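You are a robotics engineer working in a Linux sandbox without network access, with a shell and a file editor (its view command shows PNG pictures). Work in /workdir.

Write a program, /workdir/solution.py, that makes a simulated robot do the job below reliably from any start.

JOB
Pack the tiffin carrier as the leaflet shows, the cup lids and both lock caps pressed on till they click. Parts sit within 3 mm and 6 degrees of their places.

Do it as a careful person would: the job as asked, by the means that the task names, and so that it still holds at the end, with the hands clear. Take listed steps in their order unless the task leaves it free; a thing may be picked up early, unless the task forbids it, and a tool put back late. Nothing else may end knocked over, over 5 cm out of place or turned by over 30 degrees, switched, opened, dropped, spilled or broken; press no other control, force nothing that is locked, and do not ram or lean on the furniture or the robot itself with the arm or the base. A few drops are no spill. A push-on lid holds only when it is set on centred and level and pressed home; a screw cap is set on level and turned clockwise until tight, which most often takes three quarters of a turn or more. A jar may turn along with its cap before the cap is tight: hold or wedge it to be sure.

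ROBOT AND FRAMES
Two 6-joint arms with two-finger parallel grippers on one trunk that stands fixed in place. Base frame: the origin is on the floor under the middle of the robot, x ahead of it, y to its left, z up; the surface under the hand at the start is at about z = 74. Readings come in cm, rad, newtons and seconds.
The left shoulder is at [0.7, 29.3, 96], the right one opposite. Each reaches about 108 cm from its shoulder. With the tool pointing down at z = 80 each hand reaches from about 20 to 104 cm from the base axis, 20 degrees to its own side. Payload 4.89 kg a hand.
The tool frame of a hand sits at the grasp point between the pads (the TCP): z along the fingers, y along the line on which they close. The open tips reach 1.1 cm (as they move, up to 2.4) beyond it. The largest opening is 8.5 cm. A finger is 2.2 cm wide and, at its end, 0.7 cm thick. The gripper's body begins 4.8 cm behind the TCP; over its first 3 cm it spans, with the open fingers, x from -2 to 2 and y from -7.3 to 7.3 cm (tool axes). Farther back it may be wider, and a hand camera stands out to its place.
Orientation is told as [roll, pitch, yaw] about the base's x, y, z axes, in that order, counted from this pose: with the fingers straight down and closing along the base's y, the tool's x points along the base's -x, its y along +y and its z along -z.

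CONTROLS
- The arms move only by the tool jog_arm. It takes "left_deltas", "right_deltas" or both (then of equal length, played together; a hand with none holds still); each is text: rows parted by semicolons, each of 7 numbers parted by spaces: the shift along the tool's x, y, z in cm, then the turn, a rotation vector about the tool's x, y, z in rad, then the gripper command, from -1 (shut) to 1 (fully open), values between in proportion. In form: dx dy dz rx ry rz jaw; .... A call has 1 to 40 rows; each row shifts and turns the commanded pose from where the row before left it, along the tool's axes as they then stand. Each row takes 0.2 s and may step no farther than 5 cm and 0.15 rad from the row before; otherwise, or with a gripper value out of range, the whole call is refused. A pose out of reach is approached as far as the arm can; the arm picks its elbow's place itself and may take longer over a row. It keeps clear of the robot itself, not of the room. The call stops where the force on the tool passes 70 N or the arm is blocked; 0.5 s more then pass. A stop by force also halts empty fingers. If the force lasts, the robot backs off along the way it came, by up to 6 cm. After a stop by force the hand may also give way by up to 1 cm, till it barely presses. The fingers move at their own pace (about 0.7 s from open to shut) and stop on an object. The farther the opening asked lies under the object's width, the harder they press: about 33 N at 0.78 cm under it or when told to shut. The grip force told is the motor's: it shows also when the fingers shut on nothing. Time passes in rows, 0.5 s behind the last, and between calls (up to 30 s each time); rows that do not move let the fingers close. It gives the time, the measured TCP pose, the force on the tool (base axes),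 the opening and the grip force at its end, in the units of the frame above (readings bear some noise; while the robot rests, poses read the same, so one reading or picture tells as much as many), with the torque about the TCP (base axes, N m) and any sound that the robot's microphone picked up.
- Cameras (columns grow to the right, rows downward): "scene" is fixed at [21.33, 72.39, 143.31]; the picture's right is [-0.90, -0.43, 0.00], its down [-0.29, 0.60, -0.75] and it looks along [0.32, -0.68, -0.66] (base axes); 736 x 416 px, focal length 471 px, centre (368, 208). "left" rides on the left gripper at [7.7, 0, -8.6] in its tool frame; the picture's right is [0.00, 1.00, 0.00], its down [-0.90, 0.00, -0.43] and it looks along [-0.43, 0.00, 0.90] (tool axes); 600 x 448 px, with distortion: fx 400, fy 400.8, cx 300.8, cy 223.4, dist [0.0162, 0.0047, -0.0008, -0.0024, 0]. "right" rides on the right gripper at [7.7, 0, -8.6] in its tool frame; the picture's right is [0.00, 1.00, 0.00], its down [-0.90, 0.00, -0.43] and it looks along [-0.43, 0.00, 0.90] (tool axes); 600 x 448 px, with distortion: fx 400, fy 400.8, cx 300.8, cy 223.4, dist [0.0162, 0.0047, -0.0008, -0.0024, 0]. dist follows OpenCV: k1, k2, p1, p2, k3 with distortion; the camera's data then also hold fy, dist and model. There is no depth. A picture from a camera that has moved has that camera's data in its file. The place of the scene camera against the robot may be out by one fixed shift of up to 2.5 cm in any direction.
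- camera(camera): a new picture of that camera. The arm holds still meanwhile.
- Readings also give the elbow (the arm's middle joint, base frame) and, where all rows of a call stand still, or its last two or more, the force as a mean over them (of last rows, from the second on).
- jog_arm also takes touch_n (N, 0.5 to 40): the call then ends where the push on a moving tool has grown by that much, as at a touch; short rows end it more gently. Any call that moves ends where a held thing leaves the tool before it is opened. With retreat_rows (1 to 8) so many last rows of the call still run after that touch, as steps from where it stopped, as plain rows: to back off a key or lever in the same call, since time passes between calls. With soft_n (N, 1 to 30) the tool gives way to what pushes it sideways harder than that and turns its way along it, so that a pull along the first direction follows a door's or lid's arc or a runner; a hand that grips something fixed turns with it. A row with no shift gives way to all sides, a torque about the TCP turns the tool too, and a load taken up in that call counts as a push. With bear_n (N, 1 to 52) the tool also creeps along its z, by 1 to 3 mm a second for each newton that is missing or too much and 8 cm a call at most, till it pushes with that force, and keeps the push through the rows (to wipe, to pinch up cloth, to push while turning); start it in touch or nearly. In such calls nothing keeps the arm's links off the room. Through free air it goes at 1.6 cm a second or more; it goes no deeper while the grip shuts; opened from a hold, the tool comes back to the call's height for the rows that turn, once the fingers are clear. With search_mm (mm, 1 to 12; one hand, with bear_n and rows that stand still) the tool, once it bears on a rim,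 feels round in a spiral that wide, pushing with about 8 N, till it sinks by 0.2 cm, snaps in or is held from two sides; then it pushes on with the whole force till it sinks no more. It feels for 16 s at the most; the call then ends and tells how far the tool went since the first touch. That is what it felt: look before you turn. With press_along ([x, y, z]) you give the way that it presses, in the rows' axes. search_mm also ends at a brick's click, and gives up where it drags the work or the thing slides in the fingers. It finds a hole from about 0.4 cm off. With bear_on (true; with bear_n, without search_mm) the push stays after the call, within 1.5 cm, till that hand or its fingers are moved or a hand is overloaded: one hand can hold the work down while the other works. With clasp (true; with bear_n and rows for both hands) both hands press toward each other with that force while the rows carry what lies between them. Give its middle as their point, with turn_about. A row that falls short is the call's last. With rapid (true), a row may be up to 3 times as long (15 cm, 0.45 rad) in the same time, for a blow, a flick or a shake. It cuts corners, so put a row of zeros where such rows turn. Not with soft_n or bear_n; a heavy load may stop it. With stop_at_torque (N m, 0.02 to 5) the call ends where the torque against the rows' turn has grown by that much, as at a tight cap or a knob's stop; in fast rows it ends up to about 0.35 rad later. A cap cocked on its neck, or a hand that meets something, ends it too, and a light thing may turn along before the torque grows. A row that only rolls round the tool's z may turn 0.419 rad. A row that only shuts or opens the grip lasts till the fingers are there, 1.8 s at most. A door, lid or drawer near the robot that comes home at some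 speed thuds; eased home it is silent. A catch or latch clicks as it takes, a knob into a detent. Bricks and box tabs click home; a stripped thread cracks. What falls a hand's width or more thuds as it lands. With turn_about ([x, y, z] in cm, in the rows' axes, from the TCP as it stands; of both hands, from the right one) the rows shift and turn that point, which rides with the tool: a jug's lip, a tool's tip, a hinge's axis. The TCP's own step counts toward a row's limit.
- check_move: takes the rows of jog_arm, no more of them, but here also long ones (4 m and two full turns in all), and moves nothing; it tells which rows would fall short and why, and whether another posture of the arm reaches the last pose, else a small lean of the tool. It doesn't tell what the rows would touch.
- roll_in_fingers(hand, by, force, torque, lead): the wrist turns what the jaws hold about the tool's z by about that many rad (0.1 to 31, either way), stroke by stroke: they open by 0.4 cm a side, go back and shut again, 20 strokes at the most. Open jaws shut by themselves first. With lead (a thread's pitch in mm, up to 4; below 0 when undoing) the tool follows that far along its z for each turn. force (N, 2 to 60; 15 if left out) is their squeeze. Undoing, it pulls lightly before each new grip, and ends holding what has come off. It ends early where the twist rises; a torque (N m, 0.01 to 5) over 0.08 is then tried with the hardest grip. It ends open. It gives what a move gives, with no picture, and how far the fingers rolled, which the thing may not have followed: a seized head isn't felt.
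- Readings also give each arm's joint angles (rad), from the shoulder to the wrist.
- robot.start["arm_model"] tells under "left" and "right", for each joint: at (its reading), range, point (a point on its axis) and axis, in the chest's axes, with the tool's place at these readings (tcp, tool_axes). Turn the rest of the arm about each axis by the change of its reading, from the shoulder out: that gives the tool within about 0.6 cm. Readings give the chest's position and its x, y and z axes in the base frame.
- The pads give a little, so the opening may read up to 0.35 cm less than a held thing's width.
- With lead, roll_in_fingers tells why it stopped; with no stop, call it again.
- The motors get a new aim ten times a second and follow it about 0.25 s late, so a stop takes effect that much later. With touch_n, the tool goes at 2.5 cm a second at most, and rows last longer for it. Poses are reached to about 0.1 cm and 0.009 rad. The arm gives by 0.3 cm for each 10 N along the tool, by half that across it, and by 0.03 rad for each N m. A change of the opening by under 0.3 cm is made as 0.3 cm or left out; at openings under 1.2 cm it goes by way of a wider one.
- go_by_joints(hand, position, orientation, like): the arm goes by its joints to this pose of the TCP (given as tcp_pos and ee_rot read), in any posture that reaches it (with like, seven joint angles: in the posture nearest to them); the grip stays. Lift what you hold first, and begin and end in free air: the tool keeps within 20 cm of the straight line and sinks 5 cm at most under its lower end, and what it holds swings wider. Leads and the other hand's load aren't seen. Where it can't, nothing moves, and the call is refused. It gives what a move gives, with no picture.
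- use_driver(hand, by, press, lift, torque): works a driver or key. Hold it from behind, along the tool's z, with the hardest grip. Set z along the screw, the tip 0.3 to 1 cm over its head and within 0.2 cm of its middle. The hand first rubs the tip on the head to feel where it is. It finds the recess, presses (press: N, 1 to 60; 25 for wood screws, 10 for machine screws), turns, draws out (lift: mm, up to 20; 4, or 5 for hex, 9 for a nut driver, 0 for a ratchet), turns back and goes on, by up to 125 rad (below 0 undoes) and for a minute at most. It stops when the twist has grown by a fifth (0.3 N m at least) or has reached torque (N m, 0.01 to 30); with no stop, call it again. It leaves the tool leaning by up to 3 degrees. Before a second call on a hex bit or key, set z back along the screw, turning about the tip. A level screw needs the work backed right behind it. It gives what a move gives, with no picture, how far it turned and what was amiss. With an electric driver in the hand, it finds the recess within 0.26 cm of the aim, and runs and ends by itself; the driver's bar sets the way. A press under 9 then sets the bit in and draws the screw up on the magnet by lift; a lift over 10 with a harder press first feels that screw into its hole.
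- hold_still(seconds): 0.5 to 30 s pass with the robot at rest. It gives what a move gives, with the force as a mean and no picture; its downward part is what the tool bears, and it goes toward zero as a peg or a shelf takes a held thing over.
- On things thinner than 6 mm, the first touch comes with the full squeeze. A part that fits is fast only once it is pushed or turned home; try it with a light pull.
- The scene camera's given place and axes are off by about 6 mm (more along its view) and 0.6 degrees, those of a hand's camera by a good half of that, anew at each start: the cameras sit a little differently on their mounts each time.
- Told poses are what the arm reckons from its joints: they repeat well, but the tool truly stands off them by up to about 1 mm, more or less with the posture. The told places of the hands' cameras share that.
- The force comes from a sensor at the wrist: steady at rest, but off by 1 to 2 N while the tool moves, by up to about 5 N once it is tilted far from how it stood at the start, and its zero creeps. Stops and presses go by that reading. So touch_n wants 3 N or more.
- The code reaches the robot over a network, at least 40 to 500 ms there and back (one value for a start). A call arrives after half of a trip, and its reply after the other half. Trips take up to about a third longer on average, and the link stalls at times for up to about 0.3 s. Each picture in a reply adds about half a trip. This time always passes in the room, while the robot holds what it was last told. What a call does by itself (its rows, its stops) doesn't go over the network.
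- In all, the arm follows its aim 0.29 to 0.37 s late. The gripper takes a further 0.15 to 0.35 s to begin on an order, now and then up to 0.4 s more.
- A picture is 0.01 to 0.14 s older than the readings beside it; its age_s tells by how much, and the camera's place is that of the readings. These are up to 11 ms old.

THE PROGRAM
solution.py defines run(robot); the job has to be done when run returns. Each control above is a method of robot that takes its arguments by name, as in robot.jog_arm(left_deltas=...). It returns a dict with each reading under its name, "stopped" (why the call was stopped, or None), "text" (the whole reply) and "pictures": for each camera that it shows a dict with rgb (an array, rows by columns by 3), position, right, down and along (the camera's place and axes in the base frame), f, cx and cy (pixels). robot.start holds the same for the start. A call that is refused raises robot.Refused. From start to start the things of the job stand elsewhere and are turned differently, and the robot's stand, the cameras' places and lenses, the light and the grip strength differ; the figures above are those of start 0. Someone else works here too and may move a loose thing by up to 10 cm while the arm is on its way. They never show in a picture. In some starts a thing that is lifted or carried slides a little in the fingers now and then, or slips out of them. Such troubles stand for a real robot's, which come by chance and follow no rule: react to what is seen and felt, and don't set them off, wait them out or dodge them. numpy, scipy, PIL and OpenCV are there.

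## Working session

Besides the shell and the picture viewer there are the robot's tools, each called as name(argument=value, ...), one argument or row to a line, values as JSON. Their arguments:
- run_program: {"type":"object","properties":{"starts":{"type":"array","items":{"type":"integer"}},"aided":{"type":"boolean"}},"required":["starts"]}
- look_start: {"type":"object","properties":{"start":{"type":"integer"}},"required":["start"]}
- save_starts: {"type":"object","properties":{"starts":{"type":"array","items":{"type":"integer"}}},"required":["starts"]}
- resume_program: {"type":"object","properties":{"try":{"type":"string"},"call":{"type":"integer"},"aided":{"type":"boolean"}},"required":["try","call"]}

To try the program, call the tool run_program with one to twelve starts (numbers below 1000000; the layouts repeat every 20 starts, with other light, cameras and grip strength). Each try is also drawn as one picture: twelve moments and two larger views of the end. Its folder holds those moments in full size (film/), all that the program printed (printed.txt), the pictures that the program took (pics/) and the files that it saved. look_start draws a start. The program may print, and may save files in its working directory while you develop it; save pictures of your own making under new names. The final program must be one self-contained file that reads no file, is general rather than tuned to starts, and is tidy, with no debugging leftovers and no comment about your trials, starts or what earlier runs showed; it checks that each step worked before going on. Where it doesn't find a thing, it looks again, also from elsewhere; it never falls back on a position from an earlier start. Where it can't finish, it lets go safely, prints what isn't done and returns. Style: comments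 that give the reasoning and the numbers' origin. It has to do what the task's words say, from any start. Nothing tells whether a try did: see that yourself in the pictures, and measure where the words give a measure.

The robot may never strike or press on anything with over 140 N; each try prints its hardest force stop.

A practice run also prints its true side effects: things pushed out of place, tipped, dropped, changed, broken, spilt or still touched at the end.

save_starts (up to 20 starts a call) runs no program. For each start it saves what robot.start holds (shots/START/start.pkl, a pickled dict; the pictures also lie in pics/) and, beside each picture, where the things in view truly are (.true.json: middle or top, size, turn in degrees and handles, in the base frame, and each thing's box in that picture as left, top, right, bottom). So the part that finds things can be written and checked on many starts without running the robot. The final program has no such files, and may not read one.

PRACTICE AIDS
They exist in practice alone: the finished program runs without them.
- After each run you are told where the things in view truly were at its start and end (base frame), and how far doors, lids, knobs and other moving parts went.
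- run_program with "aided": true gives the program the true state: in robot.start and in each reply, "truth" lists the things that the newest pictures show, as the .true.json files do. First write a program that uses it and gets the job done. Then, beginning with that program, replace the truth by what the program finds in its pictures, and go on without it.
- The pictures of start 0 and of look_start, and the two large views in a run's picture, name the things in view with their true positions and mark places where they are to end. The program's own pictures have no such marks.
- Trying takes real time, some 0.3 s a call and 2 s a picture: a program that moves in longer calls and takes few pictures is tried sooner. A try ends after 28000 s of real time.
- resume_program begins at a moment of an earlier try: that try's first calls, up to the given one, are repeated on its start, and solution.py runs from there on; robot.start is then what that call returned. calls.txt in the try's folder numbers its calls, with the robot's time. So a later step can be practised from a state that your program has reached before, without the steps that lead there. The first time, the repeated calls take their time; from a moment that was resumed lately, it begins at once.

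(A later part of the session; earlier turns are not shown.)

```bash
cd /workdir; cat src/00_head* src/10_geometry* src/20_parts*
```

```text
"""Packs the tiffin carrier in the order of its leaflet.

The hand cameras map the table and are calibrated on a tier. Every part is measured again by
laying a model of its edges over two close pictures, carried by whichever arm and grasp have the
most room, set down by touch and checked in its seat. Lids and caps are pressed till they click.
A step that fails is tried again after a new look.

Lengths are in cm and poses are 4 x 4 matrices in the base frame, unless a comment says otherwise.
"""

import collections
import functools
import itertools
import math

import cv2
import numpy as np
from scipy.spatial import KDTree
from scipy.spatial.transform import Rotation

inverse = np.linalg.inv
length = np.linalg.norm


class Setback(Exception):
    """A step did not work. It may be tried again after a new look."""


class Slipped(Setback):
    """The part is no longer in the fingers."""


# ---------------------------------------------------------------------------- geometry

def pose(rotation=np.eye(3), position=(0, 0, 0)):
    result = np.eye(4)
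    result[:3, :3], result[:3, 3] = rotation, position
    return result


def shift(x=0.0, y=0.0, z=0.0):
    return pose(position=(x, y, z))


def turn(axis, degrees):
    return twist(np.r_[0, 0, 0, math.radians(degrees) * np.eye(3)["xyz".index(axis)]])


def twist(step):
    """The pose for a shift (first three numbers) and a rotation vector (last three, rad)."""
    return pose(cv2.Rodrigues(np.array(step[3:6], float))[0], step[:3])


def untwist(frame):
    return np.r_[frame[:3, 3], Rotation.from_matrix(frame[:3, :3]).as_rotvec()]


def moved(frame, points):
    return np.asarray(points, float) @ frame[:3, :3].T + frame[:3, 3]


def unit(vectors):
    return vectors / np.maximum(length(vectors, axis=-1, keepdims=True), 1e-9)


def angle_between(a, b):
    return math.degrees(math.atan2(length(np.cross(a, b)), np.dot(a, b)))


def tilt_of(frame):
    return angle_between(frame[:3, 2], UP)


def yaw_of(frame):
    return math.degrees(math.atan2(frame[1, 0], frame[0, 0]))


def upright(position, yaw=0.0):
    return shift(*position) @ turn("z", yaw)


def gap_between(a, b):
    """How far two poses lie apart, seen from above."""
    return length(a[:2, 3] - b[:2, 3])


def circle(radius, z=0.0, middle=(0, 0), count=None):
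    """Points on a level circle, by default some 5 mm apart."""
    count = count or max(6, round(4 * math.pi * radius))
    angles = (np.arange(count) + 0.5) * 2 * math.pi / count
    return np.c_[middle[0] + radius * np.cos(angles), middle[1] + radius * np.sin(angles),
                 np.full(count, z)]


def box_corners(box):
    """The corners of a box that is given as (x0, x1, y0, y1, z0, z1)."""
    return np.array(list(itertools.product(box[0:2], box[2:4], box[4:6])), float)


UP = np.array([0, 0, 1.0])
DOWN = turn("y", 180)  # the tool with its fingers down, closing along the base's y

# ---------------------------------------------------------------------------- the parts
# Sizes are measured from close pictures of the parts. A part's frame stands at its foot as it
# rests on the board, with x along its eyes, sleeves or length.

TABLE, BOARD = 74.0, 75.0
ROD_X, ROD_TOP = 8.0, 18.9
TOO_HARD = 16  # a plan's cost; one with 2 mm of room at both ends and the arm stretched stays under it
LIGHT, WARM, YELLOW, GREEN, RED = range(5)  # the channels of a Shot


def edge(points, channel):
    """Samples of an edge. Seen from the camera, the channel is higher to the left of their order."""
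    return np.c_[points, unit(np.gradient(points, axis=0)), np.full(len(points), channel)]


def reverse(edges):
    return edges * (1, 1, 1, -1, -1, -1, 1)


def straight(start, end, count=None):
    count = count or 2 + round(2 * length(np.subtract(end, start)))
    return np.linspace(start, end, count)


def lathe(profile, middle=(0, 0), count=None):
    """Points on a turned shape that is given as (radius, z) pairs."""
    return np.vstack([circle(radius, z, middle, count) for radius, z in profile])


def wall(radius, top, middle=(0, 0)):
    return lathe([(radius, z) for z in np.arange(top, 0, -0.8)], middle)


def outline(body, eye, channel, count=48):
    """The edge that a convex body shows to an eye."""
    rays = body - eye
    along = unit(rays.mean(0))
    right = unit(np.cross(along, np.eye(3)[np.argmin(abs(along))]))
    flat = np.c_[rays @ right, rays @ np.cross(right, along)] / (rays @ along)[:, None]
    hull = cv2.convexHull(flat.astype(np.float32), returnPoints=False).ravel()
    hull = np.r_[hull, hull[0]]
    run = np.r_[0, np.cumsum(length(np.diff(flat[hull], axis=0), axis=1))]
    steps = (np.arange(count) + 0.5) * run[-1] / count
    return edge(np.stack([np.interp(steps, run, body[hull, axis]) for axis in range(3)], 1), channel)


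def flanks(posts, eye):
    """The long edges of upright steel cylinders, which are less red than the board."""
    edges = np.vstack([outline(post, eye, GREEN, 22) for post in posts])
    return edges[abs(edges[:, 5]) > 0.9]


def tip_reach(opening):
    """How far the fingertips lie beyond the TCP: 2.4 when shut, less as their 5.7 cm links swing out."""
    return 2.4 - 5.7 + math.sqrt(5.7 ** 2 - max(opening / 2 - 0.6, 0) ** 2)


def pinch(point, opening, lean=0.0):
    """The tool pose with the middle of the fingertips at a point, leaning about the closing line."""
    return shift(*point) @ turn("y", lean) @ DOWN @ shift(z=-tip_reach(opening))


def edge_pinch(point, opening, lean):
    """As pinch, but where the 2.2 cm wide fingertips lean, it is their lower edge that lies at the point."""
    return pinch(point, opening, lean) @ shift(x=1.1 * np.sign(lean))


Grasp = collections.namedtuple("Grasp", "cost tool width")  # the tool's pose is in the part's frame


class Kind:
    """What the program knows about one sort of part."""

    name = None
    count = 1           # how many there are
    colour = None       # limits of log(red / green) and log(green / blue) of a telling patch
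    patch = None        # that patch's area and height
    height = None
    body = None         # points that span its outline
    shell = None        # points that a hand has to keep clear of
    spin = 15           # it looks and fits the same after a turn by so many degrees
    distance = 19       # from where a close look is taken
    width = None        # between the pads
    squeeze = 9.0       # how much less is asked to hold it; from 0.78 on that is the full force
    play = 0.7          # room for each finger on the way down to it
    drop = 0.0          # it is let go this far over its place; with 0 it is set down by touch
    leans = (0, 6, -6, 12, -12, 18, -18, 24, -24)
    soft = False        # it dents, so the fingers feel their way to it
    threaded = False    # it goes over or between the rods
    eye = None          # where a rod enters it
    least_shown = 0.25  # the share of its edges that a picture has to show
    rests = (np.eye(4),)  # the ways in which it can lie, the usual one first
    righted = (0, 0, 1)   # for each of them, the way into which one carry brings it
    # How it can move between the flat pads: along them, across them and down, and about these ways.
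    slack = (0.02, 0.05, 1, 1, 10, 1)

    @property
    def middle(self):
        return np.array([0, 0, self.height / 2])

    @property
    def mark(self):
        """What its patch is centred on, however it lies."""
        return self.middle

    @property
    def radius(self):
        return length(self.shell[:, :2], axis=1).max()

    def edges(self, eye):
        return outline(self.body, eye, WARM)

    def edges_at(self, place, eye):
        """The edges that it shows at a place, in its own frame."""
        return self.edges(moved(inverse(place), eye))

    def sight(self, way):
        """The colour, the area and the middle of its patch as it lies at the origin in this way."""
        area, height = self.patch
        return self.colour, area, moved(self.resting(way), self.mark) if way else np.array([0, 0, height])

    def spins(self):
        return [turn("z", angle) for angle in range(0, 360, self.spin)]

    def rest_of(self, place):
        """The number of the way of lying that is nearest to a pose, and its yaw."""
        options = [(way, place @ spin @ inverse(rest)) for way, rest in enumerate(self.rests) for spin in self.spins()]
        way, level = max(options, key=lambda option: round(option[1][2, 2], 6))
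        return way, yaw_of(level)

    def centred(self, way, middle, yaw):
        return upright(middle, yaw) @ self.rests[way] @ shift(*-self.middle)

    def resting(self, way, spot=(0, 0, 0), yaw=0):
        """Its pose as it lies on a spot in one of its ways."""
        place = self.centred(way, (0, 0, 0), yaw)
        return shift(*spot) @ shift(z=-moved(place, self.body if way else [(0, 0, 0)])[:, 2].min()) @ place

    def levelled(self, place):
        """The nearest pose in which the part rests flat."""
        way, yaw = self.rest_of(place)
        return self.centred(way, moved(place, self.middle), yaw)

    def grasp(self, lean):
        raise NotImplementedError

    def grasps(self):
        """The ways to hold it. An upright tool is the plainest; a lean gains reach or room."""
        return [Grasp(abs(lean) / 12, self.grasp(lean), self.width) for lean in self.leans]


class Frame(Kind):
    """A steel plate with two upright rods, over which all the rest is threaded."""

    name = "frame"
    colour, patch = (-0.15, 0.1, -0.22, 0.09), (163, 1.3)
    height, spin, distance = 1.4, 180, 32
    body = lathe([(7.2, 0.5), (7.2, 1.4)])
    shell = np.vstack([lathe([(r, 1.4) for r in (2, 4, 6, 7.2)])]
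                      + [lathe([(0.3, z) for z in np.arange(ROD_TOP, 0, -0.8)], (x, 0), 4) for x in (-ROD_X, ROD_X)])

    def edges(self, eye):
        rim = circle(7.2, 1.4, count=64)
        found = [edge(rim, LIGHT)[abs(rim[:, 1]) > 1.2]]
        for sign in (-1, 1):  # the lugs that carry the rods
            corners = sign * np.array([[7.4, -1, 0], [8.75, -1, 0], [8.75, 1, 0], [7.4, 1, 0]]) + (0, 0, 1.26)
            found += [edge(straight(a, b, 7)[1:-1], LIGHT) for a, b in zip(corners, corners[1:])]
        return np.vstack(found)


class Rods(Kind):
    """The frame's rods from a height up, which stand out in grey against the board."""

    height = 0

    def __init__(self, low):
        self.rods = [lathe([(0.3, low), (0.3, min(low + 6.5, ROD_TOP - 0.9))], (x, 0), 16) for x in (-ROD_X, ROD_X)]

    def edges(self, eye):
        return flanks(self.rods, eye)


def ring_ends(z):
    """The free outer edges of the two steel rings that go over the rods."""
    rings = np.vstack([edge(circle(0.88, z, (x, 0), 24), LIGHT) for x in (-ROD_X, ROD_X)])
    return rings[abs(rings[:, 0]) > 7.6]


class Tier(Kind):
    """White inside with a navy rim. It is pinched by its wall, as it is too wide for the jaws."""

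    colour, patch = (-0.15, 0.12, -0.2, 0.12), (139, 5.1)
    height, spin, distance = 5.2, 180, 29
    width, play, threaded, eye = 0.44, 1.1, True, (ROD_X, 0, 4.2)
    leans = (0, 12, -12, 24, -24)
    slack = (0.15, 0.1, 1, 2, 10, 3)  # the pads align its wall, so sliding along them only turns it
    body = lathe([(6.3, 0), (6.9, 1.5), (6.9, 5.2)])
    rim = edge(circle(6.663, 5.1, count=72), LIGHT)
    eyes = ring_ends(4.62)
    shell = np.vstack([wall(6.9, 5.2), circle(6.66, 5.2), eyes[:, :3], lathe([(1, 0.5), (3, 0.5), (5, 0.5)])])

    def __init__(self, name, paint, fittings):
        self.name = name
        self.paint = paint  # the outer wall's log(red / green) and log(green / blue)
        self.fittings = np.vstack(fittings)
        self.shell = np.vstack([self.shell, self.fittings[:, :3]])

    def hides(self, points, eye):
        """Which points inside it lie behind its wall, or behind the cream tier's divider."""
        def sight_lines(z):
            return points + (eye - points) * ((z - points[:, 2]) / (eye[2] - points[:, 2]))[:, None]

        _, y, z = points.T
        hidden = length(sight_lines(5.2)[:, :2], axis=1) > 6.4
        if self is CREAM_TIER:
            hidden |= (z < 2.3) & (abs(y) > 0.2) & (sight_lines(2.3)[:, 1] * np.sign(y) < 0.2)
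        return hidden & (z < 5) & (length(points[:, :2], axis=1) < 6.6)

    def edges(self, eye):
        return np.vstack([self.rim, self.eyes, self.fittings[~self.hides(self.fittings[:, :3], eye)]])

    def grasps(self):
        # Square to the eyes, the hand keeps farthest from the rods. The tips go 2.7 cm down the wall.
        return [Grasp(abs(swing) / 20 + abs(lean) / 12, turn("z", swing) @ shift(y=6.78) @ turn("z", flip)
                      @ pinch((0, 0, 2.5), self.width, lean), self.width)
                for swing in (0, 15, -15, 30, -30, 45, -45) for flip in (0, 180) for lean in self.leans]


def ring_seats(middles, outer, inner):
    return [edge(circle(radius, 1.2, middle, 24)[::way], LIGHT)
            for middle in middles for radius, way in ((outer, 1), (inner, -1))]


class Round(Kind):
    """A squat cylinder, which after a fall may lie on its side or upside down."""

    rests = (np.eye(4), turn("y", 90), turn("y", 180))
    slack = (0.02, 0.05, 1, 0, 0, 1)

    def grasps(self):
        # The hand gives it a quarter turn by leaning 45 degrees first one way and then the other.
        plain = super().grasps()
        plain += [Grasp(4, edge_pinch((0, 0, 0.25), self.width, lean), self.width) for lean in (45, -45)]
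        on_edge = [Grasp(8, pinch((x, 0, self.height / 2), self.width, -150 * x), self.width) for x in (-0.6, 0.6)]
        return plain + on_edge + [grasp._replace(tool=inverse(self.resting(2)) @ grasp.tool) for grasp in plain]


class Cup(Round):
    """Thin steel, so it is squeezed only lightly. It is filled with yellow dhal."""

    name, count = "dhal cup", 2
    colour, patch = (0.05, 0.37, 0.5, 2.5), (17, 2.8)
    height, width, squeeze = 3.0, 5.0, 0.4
    rests = (np.eye(4), turn("y", 85), turn("y", 180))
    body = lathe([(2.25, 0), (2.53, 3.0)], count=32)
    shell = np.vstack([wall(2.5, 3.0), circle(1.2, 3.0)])
    bottom = lathe([(2.22, 0), (2.26, 0.3)], count=48)
    dhal, rim, foot = (edge(circle(radius, z, count=48), WARM) for radius, z in ((2.35, 3.0), (2.53, 3.0), (2.25, 0)))

    def sight(self, way):
        return (Frame.colour, 14, np.array([0, 0, 4.2 if way == 1 else 3.0])) if way else super().sight(way)

    def edges_at(self, place, eye):
        eye, up = moved(inverse(place), eye), place[2, :3]
        if up[2] > 0.7:  # the wall mirrors what is around it, so only the rim tells
            return np.vstack([self.dhal, edge(self.rim[::2, :3], LIGHT)])
        if up[2] < -0.85:  # or only the grey bottom with its chamfer
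            return reverse(outline(self.bottom, eye, WARM))

        def grey(edges, normals):  # the steel stands out where it mirrors the room, not the table
            view = unit(eye - edges[:, :3])
            facing = (normals * view).sum(1, keepdims=True)
            return (facing[:, 0] > 0.1) & ((2 * facing * normals - view) @ up > -0.1)

        outward = unit(self.foot[:, :3]) - (0, 0, 0.09)
        side, end = grey(self.foot, outward), grey(self.foot, -UP)
        found = np.vstack([self.rim[grey(self.rim, outward)], self.foot[end & ~side], reverse(self.foot[side & ~end])])
        return found if len(found) > 12 else self.dhal

    def grasp(self, lean):
        return pinch((0, 0, 1.5), self.width, lean)

    def grasps(self):
        # Upside down, the plain grasps meet it half way up its wall, where it is narrower than at the rim.
        return [grasp._replace(width=4.78) if grasp.cost < 4 and grasp.tool[2, 2] > 0 else grasp
                for grasp in super().grasps()]


class Lid(Round):
    """An orange cap that snaps over a cup's rim."""

    name, count = "cup lid", 2
    colour, patch = (0.22, 0.75, 0.45, 2.0), (29, 1.1)
    height, width, squeeze = 1.6, 5.8, 0.5
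    body = lathe([(2.92, 0.15), (2.92, 1.47), (2.7, 1.66)], count=72)
    shell = np.vstack([wall(2.9, 1.6), lathe([(0.6, 1.6), (1.8, 1.6)])])
    mouth = reverse(edge(circle(2.55, 0.25, count=48), WARM))

    def edges(self, eye):
        # From below, the inner wall shows in a deeper orange than the rim.
        inner_wall = (eye[2] < 0) & (self.mouth[:, :2] @ eye[:2] < 2.55 ** 2)
        return np.vstack([outline(self.body, eye, WARM), self.mouth[inner_wall]])

    def grasp(self, lean):
        return pinch((0, 0, 0.35 + 0.8 * abs(math.sin(math.radians(lean)))), self.width, lean)


def rounded_box(half, radius):
    ball = unit(np.array(list(itertools.product((0, 0.5, 1), repeat=3))[1:])) * radius
    signs = np.array(list(itertools.product((-1, 1), repeat=3)))
    return (signs[:, None] * (np.subtract(half, radius) + ball)).reshape(-1, 3) + (0, 0, half[2])


class Roti(Kind):
    """A tan block with a green band round its middle."""

    name, count = "roti parcel", 2
    colour, patch = (-1.0, -0.15, 0.33, 2.0), (9, 3.0)  # the leaf band
    height, spin, distance = 3.2, 180, 22
    width, squeeze = 3.95, 0.35
    rests = (np.eye(4), turn("x", 40), turn("x", 90))  # let go at 40 degrees, it rolls flat by itself
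    drop = 0.35
    # Between the two parcels a finger has 2 mm of room, and as it opens it would kick the other one
    # 3 mm aside. So the grip is shallow and is let go with the fingertips level with that one's top.
    drop_beside_twin = 0.95
    body = rounded_box((4.22, 2.04, 1.68), 0.6)
    shell = np.vstack([straight((-4.0, y, z), (4.0, y, z)) for y, z in
                       ((-2, 1), (-2, 2), (-1.9, 3), (-1, 3.2), (0, 3.2), (1, 3.2), (1.9, 3), (2, 2), (2, 1))])
    band = np.vstack([edge(straight((1.1 * s, -1.3 * s, 3.2), (1.1 * s, 1.3 * s, 3.2), 8), GREEN) for s in (-1, 1)])

    def edges(self, eye):
        return np.vstack([outline(self.body, eye, YELLOW, 64), self.band])

    def grasps(self):
        flat = [Grasp(abs(lean) / 12 + abs(x), pinch((x, 0, 2.25), self.width, lean), self.width)
                for x in (0, 2, -2) for lean in self.leans]
        return flat + [Grasp(3 + abs(lean) / 12, inverse(self.resting(2, yaw=yaw)) @ pinch((0, 0, 2.7), 3.2, lean), 3.2)
                       for yaw in (0, 180) for lean in self.leans]


class Vadai(Kind):
    """A soft brown ring."""

    name, count = "vadai", 4
    colour, patch = (0.3, 0.8, 0.36, 1.6), (14, 1.1)
    height, distance = 2.2, 17
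    width, soft = 4.15, True
    drop = 0.35  # keeps the fingers off the seat's ring and the load off the vadai
    slack = (0.02, 0.05, 1, 0, 0, 0)  # its outline hardly tells a tilt, and it settles flat by itself
    body = lathe([(1.15 + 0.93 * math.cos(a), 1.15 + 1.1 * math.sin(a)) for a in np.linspace(-1.5, 1.5, 15)], count=40)
    shell = lathe([(2.1, 1.1), (1.8, 1.9), (1.1, 2.2)])

    def grasps(self):
        # It is widest 1.15 cm up. The shallower grip is for taking it out of a ring again.
        return [Grasp(abs(lean) / 12 + cost, pinch((0, 0, z), self.width, lean), self.width)
                for z, cost in ((0.65, 0), (1.15, 5)) for lean in self.leans]


class Cover(Kind):
    """A green disc that is held by its knob."""

    name = "cover"
    colour, patch = (-1.0, -0.13, -0.05, 0.45), (145, 0.9)
    height, distance, width = 3.3, 29, 2.39
    play, threaded = 1.1, True
    body = lathe([(6.94, 0.7), (6.94, 1.0)], count=72)
    shell = np.vstack([lathe([(r, 0.95) for r in (2.5, 4, 5.5, 6.9)]), wall(1.2, 3.3)])

    def edges(self, eye):
        return outline(self.body, eye, GREEN, 72)

    def grasp(self, lean):
        return pinch((0, 0, 1.4 + 0.8 * abs(math.sin(math.radians(lean)))), self.width, lean)


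class Handle(Kind):
    """A wooden bar on a steel bow, with a sleeve for each rod."""

    name = "handle"
    colour, patch = (0.1, 0.45, 0.25, 0.65), (13, 6.8)  # the wooden bar
    height, spin, distance, width = 7.7, 180, 27, 1.77
    play, threaded, eye = 1.1, True, (ROD_X, 0, 0)
    slack = (0.1, 0.1, 1, 10, 10, 1.5)  # the round bar can also roll
    rests, mark, leans = (np.eye(4), turn("x", 90)), (0, 0, 6.83), Tier.leans
    sleeves = ring_ends(2.2)
    steel = [lathe([(radius, low), (radius, high)], (side * x, 0), 24)  # its legs and sleeves
             for x, radius, low, high in ((5.52, 0.24, 2.0, 5.4), (ROD_X, 0.84, 0, 2.2)) for side in (-1, 1)]
    bar = moved(shift(z=6.83) @ turn("y", 90), lathe([(0.88, -3.6), (0.88, 3.6)], count=32))
    body = np.vstack([bar] + [wall(0.88, 2.2, (x, 0)) for x in (-ROD_X, ROD_X)])
    shell = np.vstack([body[len(bar):]] + [straight((-3.6, y, z), (3.6, y, z)) for y, z in
                                           ((-0.88, 6.83), (0, 7.7), (0.88, 6.83))]
                      + [straight((x, y, 2.0), (x, y, 6.3)) for x in (-5.6, 5.6) for y in (-0.3, 0.3)]
                      + [straight((-5.2, 0, 7.1), (5.2, 0, 7.1))])

    def edges(self, eye):
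        from_above = abs(eye[1]) < 1.2 * eye[2]
        return np.vstack([outline(self.bar, eye, YELLOW, 40), self.sleeves if from_above else flanks(self.steel, eye)])

    def grasps(self):
        # The frame may stand so near that the hand has to roll round the bar, away from a rod. Rolled by
        # 75 degrees, with only the fingers' ends round the bar, it stands a fallen handle up again.
        by_bar = [Grasp(abs(lean) / 12 + abs(roll) / 12 + abs(x), shift(x, 0, 6.83) @ turn("x", roll)
                        @ pinch((0, 0, 0), self.width, lean) @ shift(z=1.3 if abs(roll) < 75 else 0.3), self.width)
                  for x in (0, 2, -2) for roll in (0, 15, -15, 30, -30, 75, -75) for lean in self.leans]
        # Where the bar has fallen against the carrier, the handle is first moved clear by a leg.
        return by_bar + [Grasp(4 + abs(lean) / 12, shift(x, 0, 3.7) @ turn("x", -90) @ turn("z", 90)
                               @ edge_pinch((0, 0, -0.65), 0.5, lean) @ turn("z", flip), 0.5)
                         for x in (-5.52, 5.52) for lean in (0, 14, -14) for flip in (0, 180)]


class Cap(Kind):
    """It rests on its side, with the bore at -x and the closed, coned end at +x."""

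    name, count = "lock cap", 2
    colour, patch = (-0.05, 0.5, 0.42, 3.0), (3.6, 0.85)
    height, distance, width, squeeze = 1.7, 15, 1.69, 0.47
    rests, righted = (np.eye(4), turn("y", -90), turn("y", 90)), (0, 0, 0)
    play, threaded, eye = 0.9, True, (-1.05, 0, 0.85)
    drop = 0.25  # well on the rod by then, it slides the rest, and the fingers keep off the handle
    lying = shift(x=-1.05, z=0.85) @ turn("y", 90)  # from its own axes: z from the bore to the top
    body = moved(lying, lathe([(0.825, 0), (0.825, 1.77), (0.45, 2.08)], count=32))
    shell = moved(lying, lathe([(0.85, 0), (0.85, 0.9), (0.85, 1.75), (0.48, 2.1)]))

    def edges(self, eye):
        return outline(self.body, eye, WARM, 40)

    def spins(self):
        return [self.lying @ spin @ inverse(self.lying) for spin in super().spins()]

    def grasps(self):
        # Leaning 45 degrees toward the closed end, the tool leans as much the other way once the
        # cap stands upright. One corner of the 2.2 cm wide fingertips keeps 1.7 mm off the board,
        # the other may stand out past the bore unless the cap stands on it. Unflipped, the camera
        # looks down on the lying cap and from the side at the rod.
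        found = []
        for lean, flip in itertools.product((45, 33, 57, 22, 0, 70, 90), (0, 180)):
            cos, sin = math.cos(math.radians(lean)), math.sin(math.radians(lean))
            tips = (1.1 * cos - 1.5, 0, 0.17 + 1.1 * sin) if lean < 60 else (1.1 * cos - 0.8, 0, 0.85 - cos)
            tool = pinch(tips, self.width, lean) @ turn("z", flip)
            found.append(Grasp(abs(lean - 45) / 12 + flip / 90, tool, self.width))
        # Standing on its closed end, it is first laid down, with the same lean the other way.
        for lean, x, flip in itertools.product((-45, -57, -33), (0.1, -0.25), (0, 180)):
            tool = pinch((x, 0, 0.17 - 1.1 * math.sin(math.radians(lean))), self.width, lean) @ turn("z", flip)
            found.append(Grasp(4 + abs(lean + 45) / 12 + 8 * (0.1 - x), tool, self.width))
        # By its ends, or with half the pads, it can be taken away from a neighbour or the board's edge.
        for yaw, width, offsets in ((0, self.width, (0.6, -0.6, 1.2, -1.4)), (90, 2.1, (0, 0.5, -0.5, 0.9, -0.9))):
            found += [Grasp(4 + 3 * x * x, turn("z", yaw) @ pinch((x, 0, 0.4), width) @ turn("z", flip), width)
                      for x in offsets for flip in (0, 180)]
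        return found


class Board(Kind):
    """The brown work board. Loose parts may also lie beside it or across its edge."""

    name, size = "board", (34, 88)
    colour, height = (0.28, 0.12), 1.0
    body = box_corners((-17, 17, -44, 44, 0, 1))
    bounds = box_corners((-17.2, 17.2, -44.2, 44.2, 0, 1))  # pictures place its edges to 2 mm
    shell = np.vstack([straight(a, b) for a, b in zip(bounds[[1, 3, 7, 5]], bounds[[3, 7, 5, 1]])])

    def edges(self, eye):
        return outline(self.body, eye, RED, 120)


class Pins(Kind):
    """The two pins in the board on which the handle stands at first."""

    name = "pins"
    shell = np.vstack([wall(0.35, 1.3, (x, 0)) for x in (-ROD_X, ROD_X)])


class Leaflet(Kind):
    """An A3 sheet that leans back by 30 degrees. Its frame lies 2.5 cm behind its foot."""

    name, size = "leaflet", (5, 42)
    colour = (-0.12, 0.13, -0.12, 0.14)
    shell = np.vstack([straight((s / 2 - 3, -22, s * 0.87), (s / 2 - 3, 22, s * 0.87), 23) for s in range(1, 33, 2)])


CUP_SEATS = [(0, -3.29), (0, 3.29)]
VADAI_SEATS = list(itertools.product((-2.61, 2.61), repeat=2))
GREEN_TIER = Tier("green tier", (-0.17, 0.31), ring_seats(CUP_SEATS, 2.666, 2.36))
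CREAM_TIER = Tier("cream tier", (0.16, 0.33),
                  [edge(straight((5.5 * s, 0.135 * s, 2.2), (-5.5 * s, 0.135 * s, 2.2)), LIGHT) for s in (-1, 1)])
PINK_TIER = Tier("pink tier", (0.45, 0.0), ring_seats(VADAI_SEATS, 2.51, 2.215))
TIERS = (GREEN_TIER, CREAM_TIER, PINK_TIER)
FRAME, CUP, LID, ROTI, VADAI = Frame(), Cup(), Lid(), Roti(), Vadai()
COVER, HANDLE, CAP = Cover(), Handle(), Cap()
KINDS = (*TIERS, FRAME, COVER, LID, CUP, ROTI, VADAI, HANDLE, CAP)  # the big ones first, as they rule out places


def finger_boxes(opening):
    """The finger on the +y side, from its tip to its linkage, as boxes in the tool frame."""
    inner, tip = opening / 2, tip_reach(opening)
    return np.array([(-half, half, inner, inner + thick, tip - far, tip - near) for half, thick, near, far in
                     ((1.1, 0.65, 0, 0.65), (1.1, 1.3, 0.65, 3.9), (0.8, 1.8, 2.6, 3.4), (0.8, 2.3, 3.4, 4.2),
                      (0.8, 3.2, 4.2, 5.6), (1.95, 1.3, 3.9, 7.0), (1.0, 4.3, 5.6, 7.5))])
```

```bash
cd /workdir; cat src/30_vision* src/50_room*
```

```text
# ---------------------------------------------------------------------------- seeing

class Shot:
    """A hand camera's picture, with what is needed to lay a model over it."""

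    def __init__(self, picture, arm):
        self.arm, self.tool, self.told = arm, arm.aim, told_camera(picture)
        self.focal = np.array([picture["f"], picture.get("fy", picture["f"])])
        self.centre = np.array([picture["cx"], picture["cy"]])
        self.lens = np.array(picture.get("dist", np.zeros(5)), float)
        rgb = cv2.GaussianBlur(picture["rgb"].astype(np.float32), (0, 0), 0.7)
        self.size = np.array(rgb.shape[1::-1])
        # Ratios of colours hold through shade and exposure; the added 4 tames the grain in the dark.
        red, green, blue = cv2.split(np.log(rgb + 4))
        self.tinted = np.dstack([red - green, green - blue, rgb.mean(2)])
        # Where the red nears the top of its range, orange things are washed out by about this much.
        self.glare = 0.3 * np.clip((rgb[..., 0] - 220) / 30, 0, 1)
        # Each channel is scaled so that a step of 1 within two pixels stands clear of the grain.
        self.channels = [rgb.mean(2) / 7, ((red + green) / 2 - blue + self.glare) / 0.07, (green - blue) / 0.035,
                         (green - red) / 0.07, (red - 2 * green + blue) / 0.04]
        fingers = finger_boxes(arm.reading("gripper_width"))
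        self.fingers = np.vstack([fingers, fingers[:, [0, 1, 3, 2, 4, 5]] * (1, 1, -1, -1, 1, 1)])
        self.load = None  # the outline of a held part, once `hide` has marked it
        self.tier = None  # the tier that is being filled

    @property
    def camera(self):
        return self.told @ self.arm.correction

    @property
    def eye(self):
        return self.camera[:3, 3]

    @property
    def colours(self):
        """Each pixel's log(red / green), log(green / blue) and brightness, as in white light."""
        return self.tinted - np.float32([*self.arm.tint, 0])

    def project(self, points):
        local = moved(inverse(self.camera), points)
        x, y = (local[:, :2] / np.maximum(local[:, 2:], 0.1)).clip(-3, 3).T
        k1, k2, p1, p2 = self.lens[:4]
        r2 = x * x + y * y
        gain = 1 + k1 * r2 + k2 * r2 * r2
        return self.centre + self.focal * np.c_[x * gain + 2 * p1 * x * y + p2 * (r2 + 2 * x * x),
                                                y * gain + 2 * p2 * x * y + p1 * (r2 + 2 * y * y)]

    def point_at(self, pixel, z):
        """Where a pixel's ray meets a level plane. The lens bends it too little to matter here."""
        ray = self.camera[:3, :3] @ np.r_[(pixel - self.centre) / self.focal, 1]
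        return self.eye + ray * (z - self.eye[2]) / min(ray[2], -0.05)

    def shows(self, points):
        """Which points lie in the picture and are hidden by neither the fingers, the load nor the open tier."""
        pixels = self.project(points)
        shown = ((pixels > 3) & (pixels < self.size - 4)).all(1)
        if self.load is not None:
            shown &= sample(self.load, pixels[:, None])[:, 0] == 0
        if self.tier is not None:
            to_tier = inverse(self.tier.pose)
            shown &= ~self.tier.kind.hides(moved(to_tier, points), moved(to_tier, self.eye))
        low = shown & (pixels[:, 1] > self.centre[1])  # the fingers are in the picture's lower half
        if low.any():
            to_tool = inverse(self.tool)
            eye = moved(to_tool, self.eye)
            rays = (moved(to_tool, points[low]) - eye + 1e-9).T[:, None]
            sides = [(self.fingers[:, k::2] + grow - eye).T[..., None] / rays for k, grow in ((0, -0.05), (1, 0.05))]
            enter, leave = np.minimum(*sides).max(0), np.maximum(*sides).min(0)
            shown[low] = ~((enter < leave) & (enter > 0) & (enter < 0.97)).any(0)
        return shown

    def hide(self, points):
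        self.load = np.zeros(self.size[::-1], np.uint8)
        hull = cv2.convexHull(self.project(points).astype(np.int32))
        cv2.fillConvexPoly(self.load, hull, 255)
        cv2.polylines(self.load, [hull], True, 255, 12)

    def mask(self, colour, leeway=0.0):
        low, high = np.reshape(colour, (2, 2)).T + self.arm.tint + [[-leeway], [leeway]]
        warmer, yellower, light = cv2.split(self.tinted)
        return np.uint8((warmer + self.glare > low[0]) & (warmer < high[0]) & (light > 25)
                        & (yellower + self.glare / 2 > low[1]) & (yellower < high[1]))


def sample(image, pixels):
    """The image's values at (..., 2) pixel positions."""
    grid = pixels.astype(np.float32).reshape(len(pixels), -1, 2)
    values = cv2.remap(image, grid, None, cv2.INTER_LINEAR, borderMode=cv2.BORDER_REPLICATE)
    return values.reshape(pixels.shape[:-1] + image.shape[2:])


class Match:
    """A model's edges laid over a picture, each with the way to the nearest such edge in it."""

    def __init__(self, shot, kind, place, reach):
        edges = kind.edges_at(place, shot.eye)
        points = moved(place, edges[:, :3])
        shown = shot.shows(points)
        self.shot, self.enough_shown = shot, shown.mean() > kind.least_shown
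        edges, self.points = edges[shown], points[shown]
        self.offset, self.found = np.zeros(len(edges)), np.zeros(len(edges), bool)
        self.pull = np.zeros((len(edges), 3))  # how a point's motion moves its edge, in px per cm
        if len(edges):
            self.search(edges, place, reach)

    def search(self, edges, place, reach):
        shot = self.shot
        pixels = shot.project(self.points)
        along = unit(shot.project(self.points + 0.01 * edges[:, 3:6] @ place[:3, :3].T) - pixels)
        outward = along[:, ::-1] * (-1, 1)
        steps = np.arange(-reach - 2, reach + 3)
        lines = (pixels[:, None, None] + outward[:, None, None] * steps[:, None, None]
                 + along[:, None, None] * np.array([-1, 0, 1])[:, None])
        profile = np.zeros((len(edges), len(steps)))
        for channel in set(edges[:, 6].astype(int)):
            rows = edges[:, 6] == channel
            profile[rows] = sample(shot.channels[channel], lines[rows]).mean(2)
        fall = profile[:, :-2] - profile[:, 2:]
        before, here, after, steps = fall[:, :-2], fall[:, 1:-1], fall[:, 2:], steps[2:-2]
        merit = np.where((here >= before) & (here > after) & (here > 1),
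                         np.sqrt(abs(here)) * np.exp(-(steps / reach) ** 2), 0)
        best = np.arange(len(edges)), merit.argmax(1)
        bend = np.minimum(before[best] - 2 * here[best] + after[best], -1e-6)
        self.offset = steps[best[1]] + np.clip((before[best] - after[best]) / bend / 2, -0.5, 0.5)
        self.found = merit[best] > 0
        local = moved(inverse(shot.camera), self.points)
        slope = np.c_[outward, -(outward * local[:, :2]).sum(1) / local[:, 2]]
        self.pull = shot.focal[0] / local[:, 2:] * slope @ shot.camera[:3, :3].T

    def levers(self, axes):
        """How the edges move with a twist of the part in these axes."""
        return np.c_[self.pull @ axes[:3, :3], np.cross(self.points - axes[:3, 3], self.pull) @ axes[:3, :3]]


def agreement(matches, within=1.5):
    """The share of the shown edges that the pictures bear out; 0 where too little is shown."""
    if not any(match.enough_shown for match in matches):
        return 0.0
    return np.concatenate([m.found * np.exp(-(m.offset / within) ** 2 / 2) for m in matches]).mean()


def robust_step(matches, levers, reach, spread, so_far):
    """The least-squares step that closes the offsets, held by a prior and deaf to stray edges."""
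    offsets = np.concatenate([match.offset for match in matches])
    found = np.concatenate([match.found for match in matches])
    stiffness = np.diag(1 / np.square(spread))
    step = np.zeros(len(spread))
    for scale in (reach, reach / 2, reach / 4, reach / 4):
        weights = found / (1 + ((offsets - levers @ step) / max(scale, 0.7)) ** 2) / max(scale, 1.5) ** 2
        step = np.linalg.solve((levers.T * weights) @ levers + stiffness,
                               (levers.T * weights) @ offsets - stiffness @ so_far)
    return step


def spread(x, y, z, roll, pitch, yaw):
    """How far a guess may be off, in cm and degrees."""
    return np.r_[x, y, z, np.radians([roll, pitch, yaw])] + 1e-4


LEVEL = spread(3, 3, 0.15, 0, 0, 20)
FREE = spread(3, 3, 2, 25, 25, 20)


def fit(kind, guess, shots, doubt, reaches=(12, 8, 5, 3, 2), axes=None):
    """Moves a guessed pose until the part's edges lie on those in the pictures. Gives pose and agreement."""
    axes = shift(*moved(guess, kind.middle)) if axes is None else axes
    change, place = np.zeros(6), guess
    for reach in reaches:
        matches = [Match(shot, kind, place, reach) for shot in shots]
        change += robust_step(matches, np.vstack([m.levers(axes) for m in matches]), reach, doubt, change)
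        place = axes @ twist(change) @ inverse(axes) @ guess
    return place, agreement([Match(shot, kind, place, 3) for shot in shots])


def best_fit(kind, guesses, shots, doubt, keep=3, reaches=(12, 8, 5, 3, 2), axes=None):
    """Fits from the most promising of several guesses and gives the best outcome."""
    if len(guesses) > keep:
        guesses = sorted(guesses, key=lambda guess: -agreement(
            [Match(shot, kind, guess, reaches[0]) for shot in shots], reaches[0] / 3))[:keep]
    return max((fit(kind, guess, shots, doubt, reaches, axes) for guess in guesses), key=lambda result: result[1])


def spun(kind, place, degrees):
    """The pose turned about the vertical through the part's mark."""
    axis = shift(*moved(place, kind.mark))
    return axis @ turn("z", degrees) @ inverse(axis) @ place


def fit_any_yaw(kind, guess, shot, doubt):
    """As fit, for a part that may be turned any way about the vertical."""
    if kind.spin < 180 and abs(guess[2, 0 if kind is CAP else 2]) > 0.7:  # it is round
        return fit(kind, guess, [shot], doubt, (8, 5, 3))
    for step, reaches in ((15, (8, 5, 3)), (6, (4, 3, 2))):
        guesses = [spun(kind, guess, angle) for angle in range(0, 180 if tilt_of(guess) < 45 else 360, step)]
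        guess, score = best_fit(kind, guesses, [shot], doubt, 2, reaches)
    return guess, score


def settled(kind, guess, shots):
    """As fit, from a near guess. The part is taken to rest flat unless a tilt fits clearly better."""
    place, score = fit(kind, guess, shots, FREE, (5, 3, 2))
    flat, flat_score = fit(kind, kind.levelled(place), shots, spread(1, 1, 1, 0, 0, 10), (5, 3, 2))
    return (flat, flat_score) if flat_score > score - 0.07 else (place, score)


def tipped(kind, place, by=24):
    """The pose tipped to four sides, as a part lies across the board's edge."""
    middle = shift(*moved(place, kind.middle))
    return [middle @ turn("z", way) @ turn("x", by) @ turn("z", -way) @ inverse(middle) @ place
            for way in yaw_of(place) + np.arange(0, 360, 90)]


def rod_tip_offset(shot, tip):
    """How far a rod's tip stands from where it is expected, across the line of sight. None if it isn't clear.

    The steel is lighter than some things behind it and darker than others, so any step along its outline counts.
    """
    sight = unit(tip - shot.eye)
    right = unit(np.cross(sight, UP))
    edges = outline(tip + lathe([(0.3, -1.3), (0.3, -0.36), (0.12, 0)], count=32), shot.eye, LIGHT, 40)
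    edges = edges[edges[:, 2] > tip[2] - 1]  # lower down, the handle's sleeve is behind it
    offsets = np.array([a * right + b * np.cross(right, sight)
                        for a in np.linspace(-0.3, 0.3, 31) for b in np.linspace(-0.24, 0.24, 25)])
    image, across = np.dstack([shot.channels[k] for k in (LIGHT, WARM, GREEN)]), unit(np.cross(edges[:, 3:6], sight))
    inner, outer = (sample(image, shot.project((offsets[:, None] + edges[:, :3] + side * across).reshape(-1, 3))
                           .reshape(len(offsets), -1, 2)) for side in (-0.035, 0.035))
    scores = (np.tanh(length(inner - outer, axis=2) / 3) * shot.shows(edges[:, :3])).mean(1)
    best = np.argmax(scores - length(offsets, axis=1) ** 2 / 2)
    # From above, the sleeve's bore mimics it. From the side, stray edges score up to 0.73.
    return offsets[best] if scores[best] > 0.75 and sight[2] > -0.85 else None


def patches(shot, colour, area, z, leeway):
    """The middles of the patches in a picture that have this colour and, at this height, about this area."""
    scale = shot.focal[0] / length(shot.point_at(shot.centre, z) - shot.eye)
    # Closing bridges a string, a rod or a hole; opening parts neighbours that touch in the picture.
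    mask = shot.mask(colour, leeway)
    for operation, size in ((cv2.MORPH_CLOSE, 0.7), (cv2.MORPH_OPEN, 0.3 * math.sqrt(area))):
        brush = cv2.getStructuringElement(cv2.MORPH_ELLIPSE, (round(size * scale / 2) * 2 + 1,) * 2)
        mask = cv2.morphologyEx(mask, operation, brush)
    _, _, stats, middles = cv2.connectedComponentsWithStats(mask)
    for pixels, middle in zip(stats[1:, cv2.CC_STAT_AREA], middles[1:]):
        point, right, below = (shot.point_at(middle + step, z) for step in ((0, 0), (1, 0), (0, 1)))
        if 0.45 < pixels * length(np.cross(right - point, below - point)) / area < 2.4:
            yield point


def painted_as(place, shots):
    """Which tier stands there, by the colour of its outer wall."""
    points = moved(place, circle(6.8, 3.0))
    outward = unit(points - moved(place, (0, 0, 3.0)))
    colours = np.vstack([sample(shot.colours, shot.project(points))[
        shot.shows(points) & ((outward * unit(shot.eye - points)).sum(1) > 0.25)] for shot in shots])
    if len(colours) < 8:
        return None
    return min(TIERS, key=lambda tier: length(np.median(colours[:, :2], axis=0) - tier.paint))


def is_reversed(kind, place, shots):
    """Whether a flat lid or a cup on its side is the other way round than its outline has suggested."""
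    shot = shots[kind is CUP]
    top_shown = place[:3, 2] @ (shot.eye - moved(place, kind.middle)) > 0

    def colour(radius, inset):  # on the end that faces the camera
        ring = circle(radius, kind.height - inset if top_shown else inset)
        return np.median(sample(shot.colours, shot.project(moved(place, ring))), axis=0)

    if kind is CUP:  # its top is yellow with dhal
        return abs(place[2, 2]) < 0.7 and (colour(1.2, 0)[1] > 0.45) != top_shown
    # From below, a lid shows a bright rim round a dark wall.
    return abs(place[2, 2]) > 0.7 and (colour(2.45, 0.15)[2] < 0.88 * colour(2.74, 0.15)[2]) == top_shown


def detect(kind, shots, is_taken, floor, way, leeway):
    """The scores and poses of the parts that pictures from high up show lying in this way on this floor."""
    found, tried, doubt = [], [], spread(1, 1, 1, 10, 10, 10)
    colour, area, mark = kind.sight(way)
    for point in (point for shot in shots for point in patches(shot, colour, area, floor + mark[2], leeway)):
        guess = kind.resting(way, point - mark)
        if is_taken(kind, guess) or any(gap_between(guess, other) < 0.7 for other in tried):
            continue
        tried.append(guess)
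        near = [shot for shot in shots if shot.shows(moved(guess, kind.body[::4])).mean() > 0.7]
        near = sorted(near, key=lambda shot: length(shot.eye - point))[:3]
        if not near or (kind in TIERS and painted_as(guess, shots) is not kind):
            continue
        place, _ = fit_any_yaw(kind, guess, near[0], spread(3, 3, 0.3, 2, 2, 20))
        place, score = fit(kind, place, near, doubt, (5, 3, 2))
        if score < 0.6:
            place, score = best_fit(kind, [place] + tipped(kind, place), near, doubt, 5, (8, 5, 3, 2))
        found.append((score, place))
    return found


def find_rectangle(kind, shots, z, likeness, may_lie_at):
    """Where on a level plane a rectangle stands out most from its surround, by each pixel's likeness to it."""
    shape, corner = (90, 170), np.array([30, -80])  # 1 cm cells over all that the arms reach
    points = np.c_[np.indices(shape).reshape(2, -1).T + corner, np.full(np.prod(shape), z)]
    votes, looks = np.zeros(shape), np.full(shape, 1e-3)
    for shot in shots:
        shown = shot.shows(points).reshape(shape)
        votes += shown * sample(likeness(shot), shot.project(points).reshape(*shape, 2))
        looks += shown
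    maps = np.dstack([votes / looks, may_lie_at(points).reshape(shape)])
    inner = (kind.size[1] | 1, kind.size[0] | 1)
    outer = (inner[0] + 6, inner[1] + 6)
    results = []
    for yaw in range(-30, 31):
        turning = cv2.getRotationMatrix2D((shape[1] / 2, shape[0] / 2), yaw, 1)
        share, allowed = cv2.split(
            cv2.warpAffine(maps, turning, shape[::-1], flags=cv2.INTER_LINEAR | cv2.WARP_INVERSE_MAP))
        inside, around = (cv2.boxFilter(share, -1, size, normalize=False) for size in (inner, outer))
        contrast = inside / np.prod(inner) - (around - inside) / (np.prod(outer) - np.prod(inner))
        _, top, _, spot = cv2.minMaxLoc(contrast * allowed)
        results.append((top, upright((*(corner + (turning @ (*spot, 1))[::-1]), TABLE), yaw)))
    return max(results, key=lambda result: result[0])

# ---------------------------------------------------------------------------- keeping clear

# The hand behind its fingers, as boxes in the tool frame with 4 mm to spare: linkage, base,
# camera, and the plug box opposite the camera.
HAND_BOXES = np.array([(-2, 2, -7.3, 7.3, -11, -4.8), (-3.9, 3.9, -4.2, 4.2, -18, -7.8),
                       (3.5, 9.6, -1.6, 1.6, -13, -7), (-5.9, -3, -1.8, 1.8, -13, -8.8)]) + (-0.4, 0.4) * 3
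LINK_RADIUS = 6.0


class Part:
    """One thing on the map."""

    def __init__(self, kind, place):
        self.kind, self.pose = kind, place
        self.seat = None  # once it is packed: its pose in the carrier's frame

    @property
    def middle(self):
        return moved(self.pose, self.kind.middle)

    @property
    def shell(self):
        return moved(self.pose, self.kind.shell)


def raised(frame, by):
    return shift(z=by) @ frame


def backed(tool, by):
    """The tool drawn back as nearly straight up as keeps its fingers on both sides of a part.

    Fingers that lean by over 40 degrees may reach in under something, so they also draw back along themselves.
    """
    closing, fingers = tool[:3, 1], tool[:3, 2]
    return shift(*(by * unit(UP - closing * closing[2] - fingers * (fingers[2] > -0.77)))) @ tool


class Room:
    """What one arm has to keep clear of, at one opening and with or without a load."""

    def __init__(self, side, board, things, opening, load=None, hold=None):
        self.side, self.to_board = side, inverse(board.pose)
        self.points = np.vstack([thing.shell for thing in (board, *things)])
        self.tall = self.points[self.points[:, 2] > BOARD + 7]
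        self.boxes = np.vstack([finger_boxes(opening), HAND_BOXES])
        corners = np.vstack([box_corners(box) for box in self.boxes])
        self.corners = np.vstack([corners, corners * (1, -1, 1)])
        self.hold = hold if load else None
        if load is not None:
            self.load_box = np.c_[load.kind.shell.min(0), load.kind.shell.max(0)]
            self.load_box[2, 0], self.load_radius = 0, load.kind.radius
            self.corners = np.vstack([self.corners, moved(hold, load.kind.body[::3])])

    def gap(self, tool, links):
        """The least distance from hand, load, wrist and forearm to anything; below 0 they overlap."""
        corners = moved(tool, self.corners)
        over_board = (abs(moved(self.to_board, corners)[:, :2]) < Board.bounds[-1, :2]).all(1)
        floor = np.where(over_board, BOARD, TABLE)
        gaps = [3.0, (corners[:, 2] - floor).min(), links[:, 2].min() - LINK_RADIUS - BOARD]
        near = self.points[((self.points > corners.min(0) - 3) & (self.points < corners.max(0) + 3)).all(1)]
        if len(near):
            local = moved(inverse(tool), near).T
            local[1] = abs(local[1])  # the hand is the same on both sides
            gaps.append(np.maximum(self.boxes.T[0::2, :, None] - local[:, None],
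                                   local[:, None] - self.boxes.T[1::2, :, None]).max(0).min())
            if self.hold is not None:
                local = moved(inverse(tool @ self.hold), near)
                gaps.append(np.c_[self.load_box[:, 0] - local, local - self.load_box[:, 1],
                                  length(local[:, :2], axis=1) - self.load_radius].max(1).min())
        tall = self.tall[self.tall[:, 2] > links[:, 2].min() - LINK_RADIUS - 3]
        if len(tall):
            gaps.append(length(tall[:, None] - links, axis=2).min() - LINK_RADIUS)
        return min(gaps)

    def gaps(self, tools):
        return np.array([self.gap(tool, links) for tool, links in zip(tools, posture(self.side, tools)[3])])

    def strain(self, tool, rise, way=raised):
        """The cost of coming down to a pose from `rise` above it; infinite where that can't be."""
        if tool[2, 2] > -0.25:  # the fingers have to point 15 degrees down at least
            return math.inf
        column = np.array([way(tool, by) for by in np.linspace(0, rise, 1 + math.ceil(rise / 2))])
        if not reachable(self.side, column).all():
            return math.inf
        span, roll, _, links = posture(self.side, column)
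        gap = math.inf
        for step, step_links in zip(column, links):
            gap = min(gap, self.gap(step, step_links))
            if gap < 0.03:
                return math.inf
        return 6 * max(0, 0.5 - gap) + max(0, span.max() - 77) / 2 + abs(roll[0]) / 4

    def lifted(self, tool, height, longest=80.6):
        """The pose at no less than this height, drawn in toward the shoulder till the arm's span is short enough."""
        tool = raised(tool, max(0, height - tool[2, 3]))
        for _ in range(30):
            span, _, bearing, _ = posture(self.side, tool[None])
            if span[0] < longest:
                break
            tool = shift(-math.cos(bearing[0]), -math.sin(bearing[0])) @ tool
        return tool

    def routes(self, start, goal, clear):
        """Lists of waypoints up, over and down. Between far places the tool keeps above a clear height."""
        lowest = max(start[2, 3], goal[2, 3], clear)
        if not clear or min(start[2, 3], goal[2, 3]) >= lowest - 3:
            yield [goal]
        for height in np.arange(lowest, max(lowest + 8, 114), 3.5):
            up, down = self.lifted(start, height), self.lifted(goal, height)
            yield [up, down, goal]
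            back = start @ shift(z=-6)  # out from under something
            yield [back, self.lifted(back, height), down, goal]
            for span in (76, 70, 62):  # a leaning tool stretches the arm as it spins, so it may do that nearer in
                yield [up, self.lifted(up, 0, span), self.lifted(down, 0, span), down, goal]
        if clear and self.hold is not None:  # a load keeps low till it is near, and may go in between the rods
            for more, aside in itertools.product((0, 2), lathe([(9, 0), (14, 0), (19, 0)], count=12)):
                over = raised(goal, more)
                near = shift(*aside) @ over
                yield [self.lifted(tool, clear + more) for tool in (start, raised(near, -30), near, over)] + [goal]

    def route(self, start, goal, ceiling):
        """The best trade between a short way, a wide berth and a short fall for a load that slips, or None."""
        ends = np.array([start, goal])
        end_gaps = np.minimum(self.gaps(ends) - 0.15, (0.4, 1))
        longest = max(80.7, posture(self.side, ends)[0][0] + 0.1)
        clear = max(ceiling + tool[2, 3] - moved(tool, self.corners)[:, 2].min() for tool in ends)
        options, best, best_cost = [], None, math.inf
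        for waypoints in self.routes(start, goal, clear if gap_between(start, goal) > 6 else 0):
            tools = np.vstack([glide(self.side, a, b, 1.5) for a, b in zip([start] + waypoints, waypoints)])
            falls = np.maximum(0, tools[:, 2, 3] - clear) * (self.hold is not None)
            options.append((len(tools) + falls.sum() / 6, waypoints, tools))
        for cost, waypoints, tools in sorted(options, key=lambda option: option[0]):
            if cost >= best_cost or not reachable(self.side, tools[len(tools) > 3 and 3:], longest).all():
                continue
            # It keeps 1 cm off everything, except near the plumb line of the start or of a goal with less room.
            steps = np.diff(np.vstack([[start], tools]), axis=0)
            gain = 0.05 * np.cumsum(length(steps[:, :2, 3], axis=1) + 10 * length(steps[:, :3, :3], axis=(1, 2)))
            needed = np.minimum(1.0, np.minimum(end_gaps[0] + gain, end_gaps[1] + gain[-1] - gain))
            for tool, links, least in zip(tools, posture(self.side, tools)[3], needed):
                gap = self.gap(tool, links)
                cost += 10 * max(0, 2 - gap) ** 2 if gap > least else math.inf
                if cost >= best_cost:
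                    break
            else:
                best, best_cost = waypoints, cost
        return best
```

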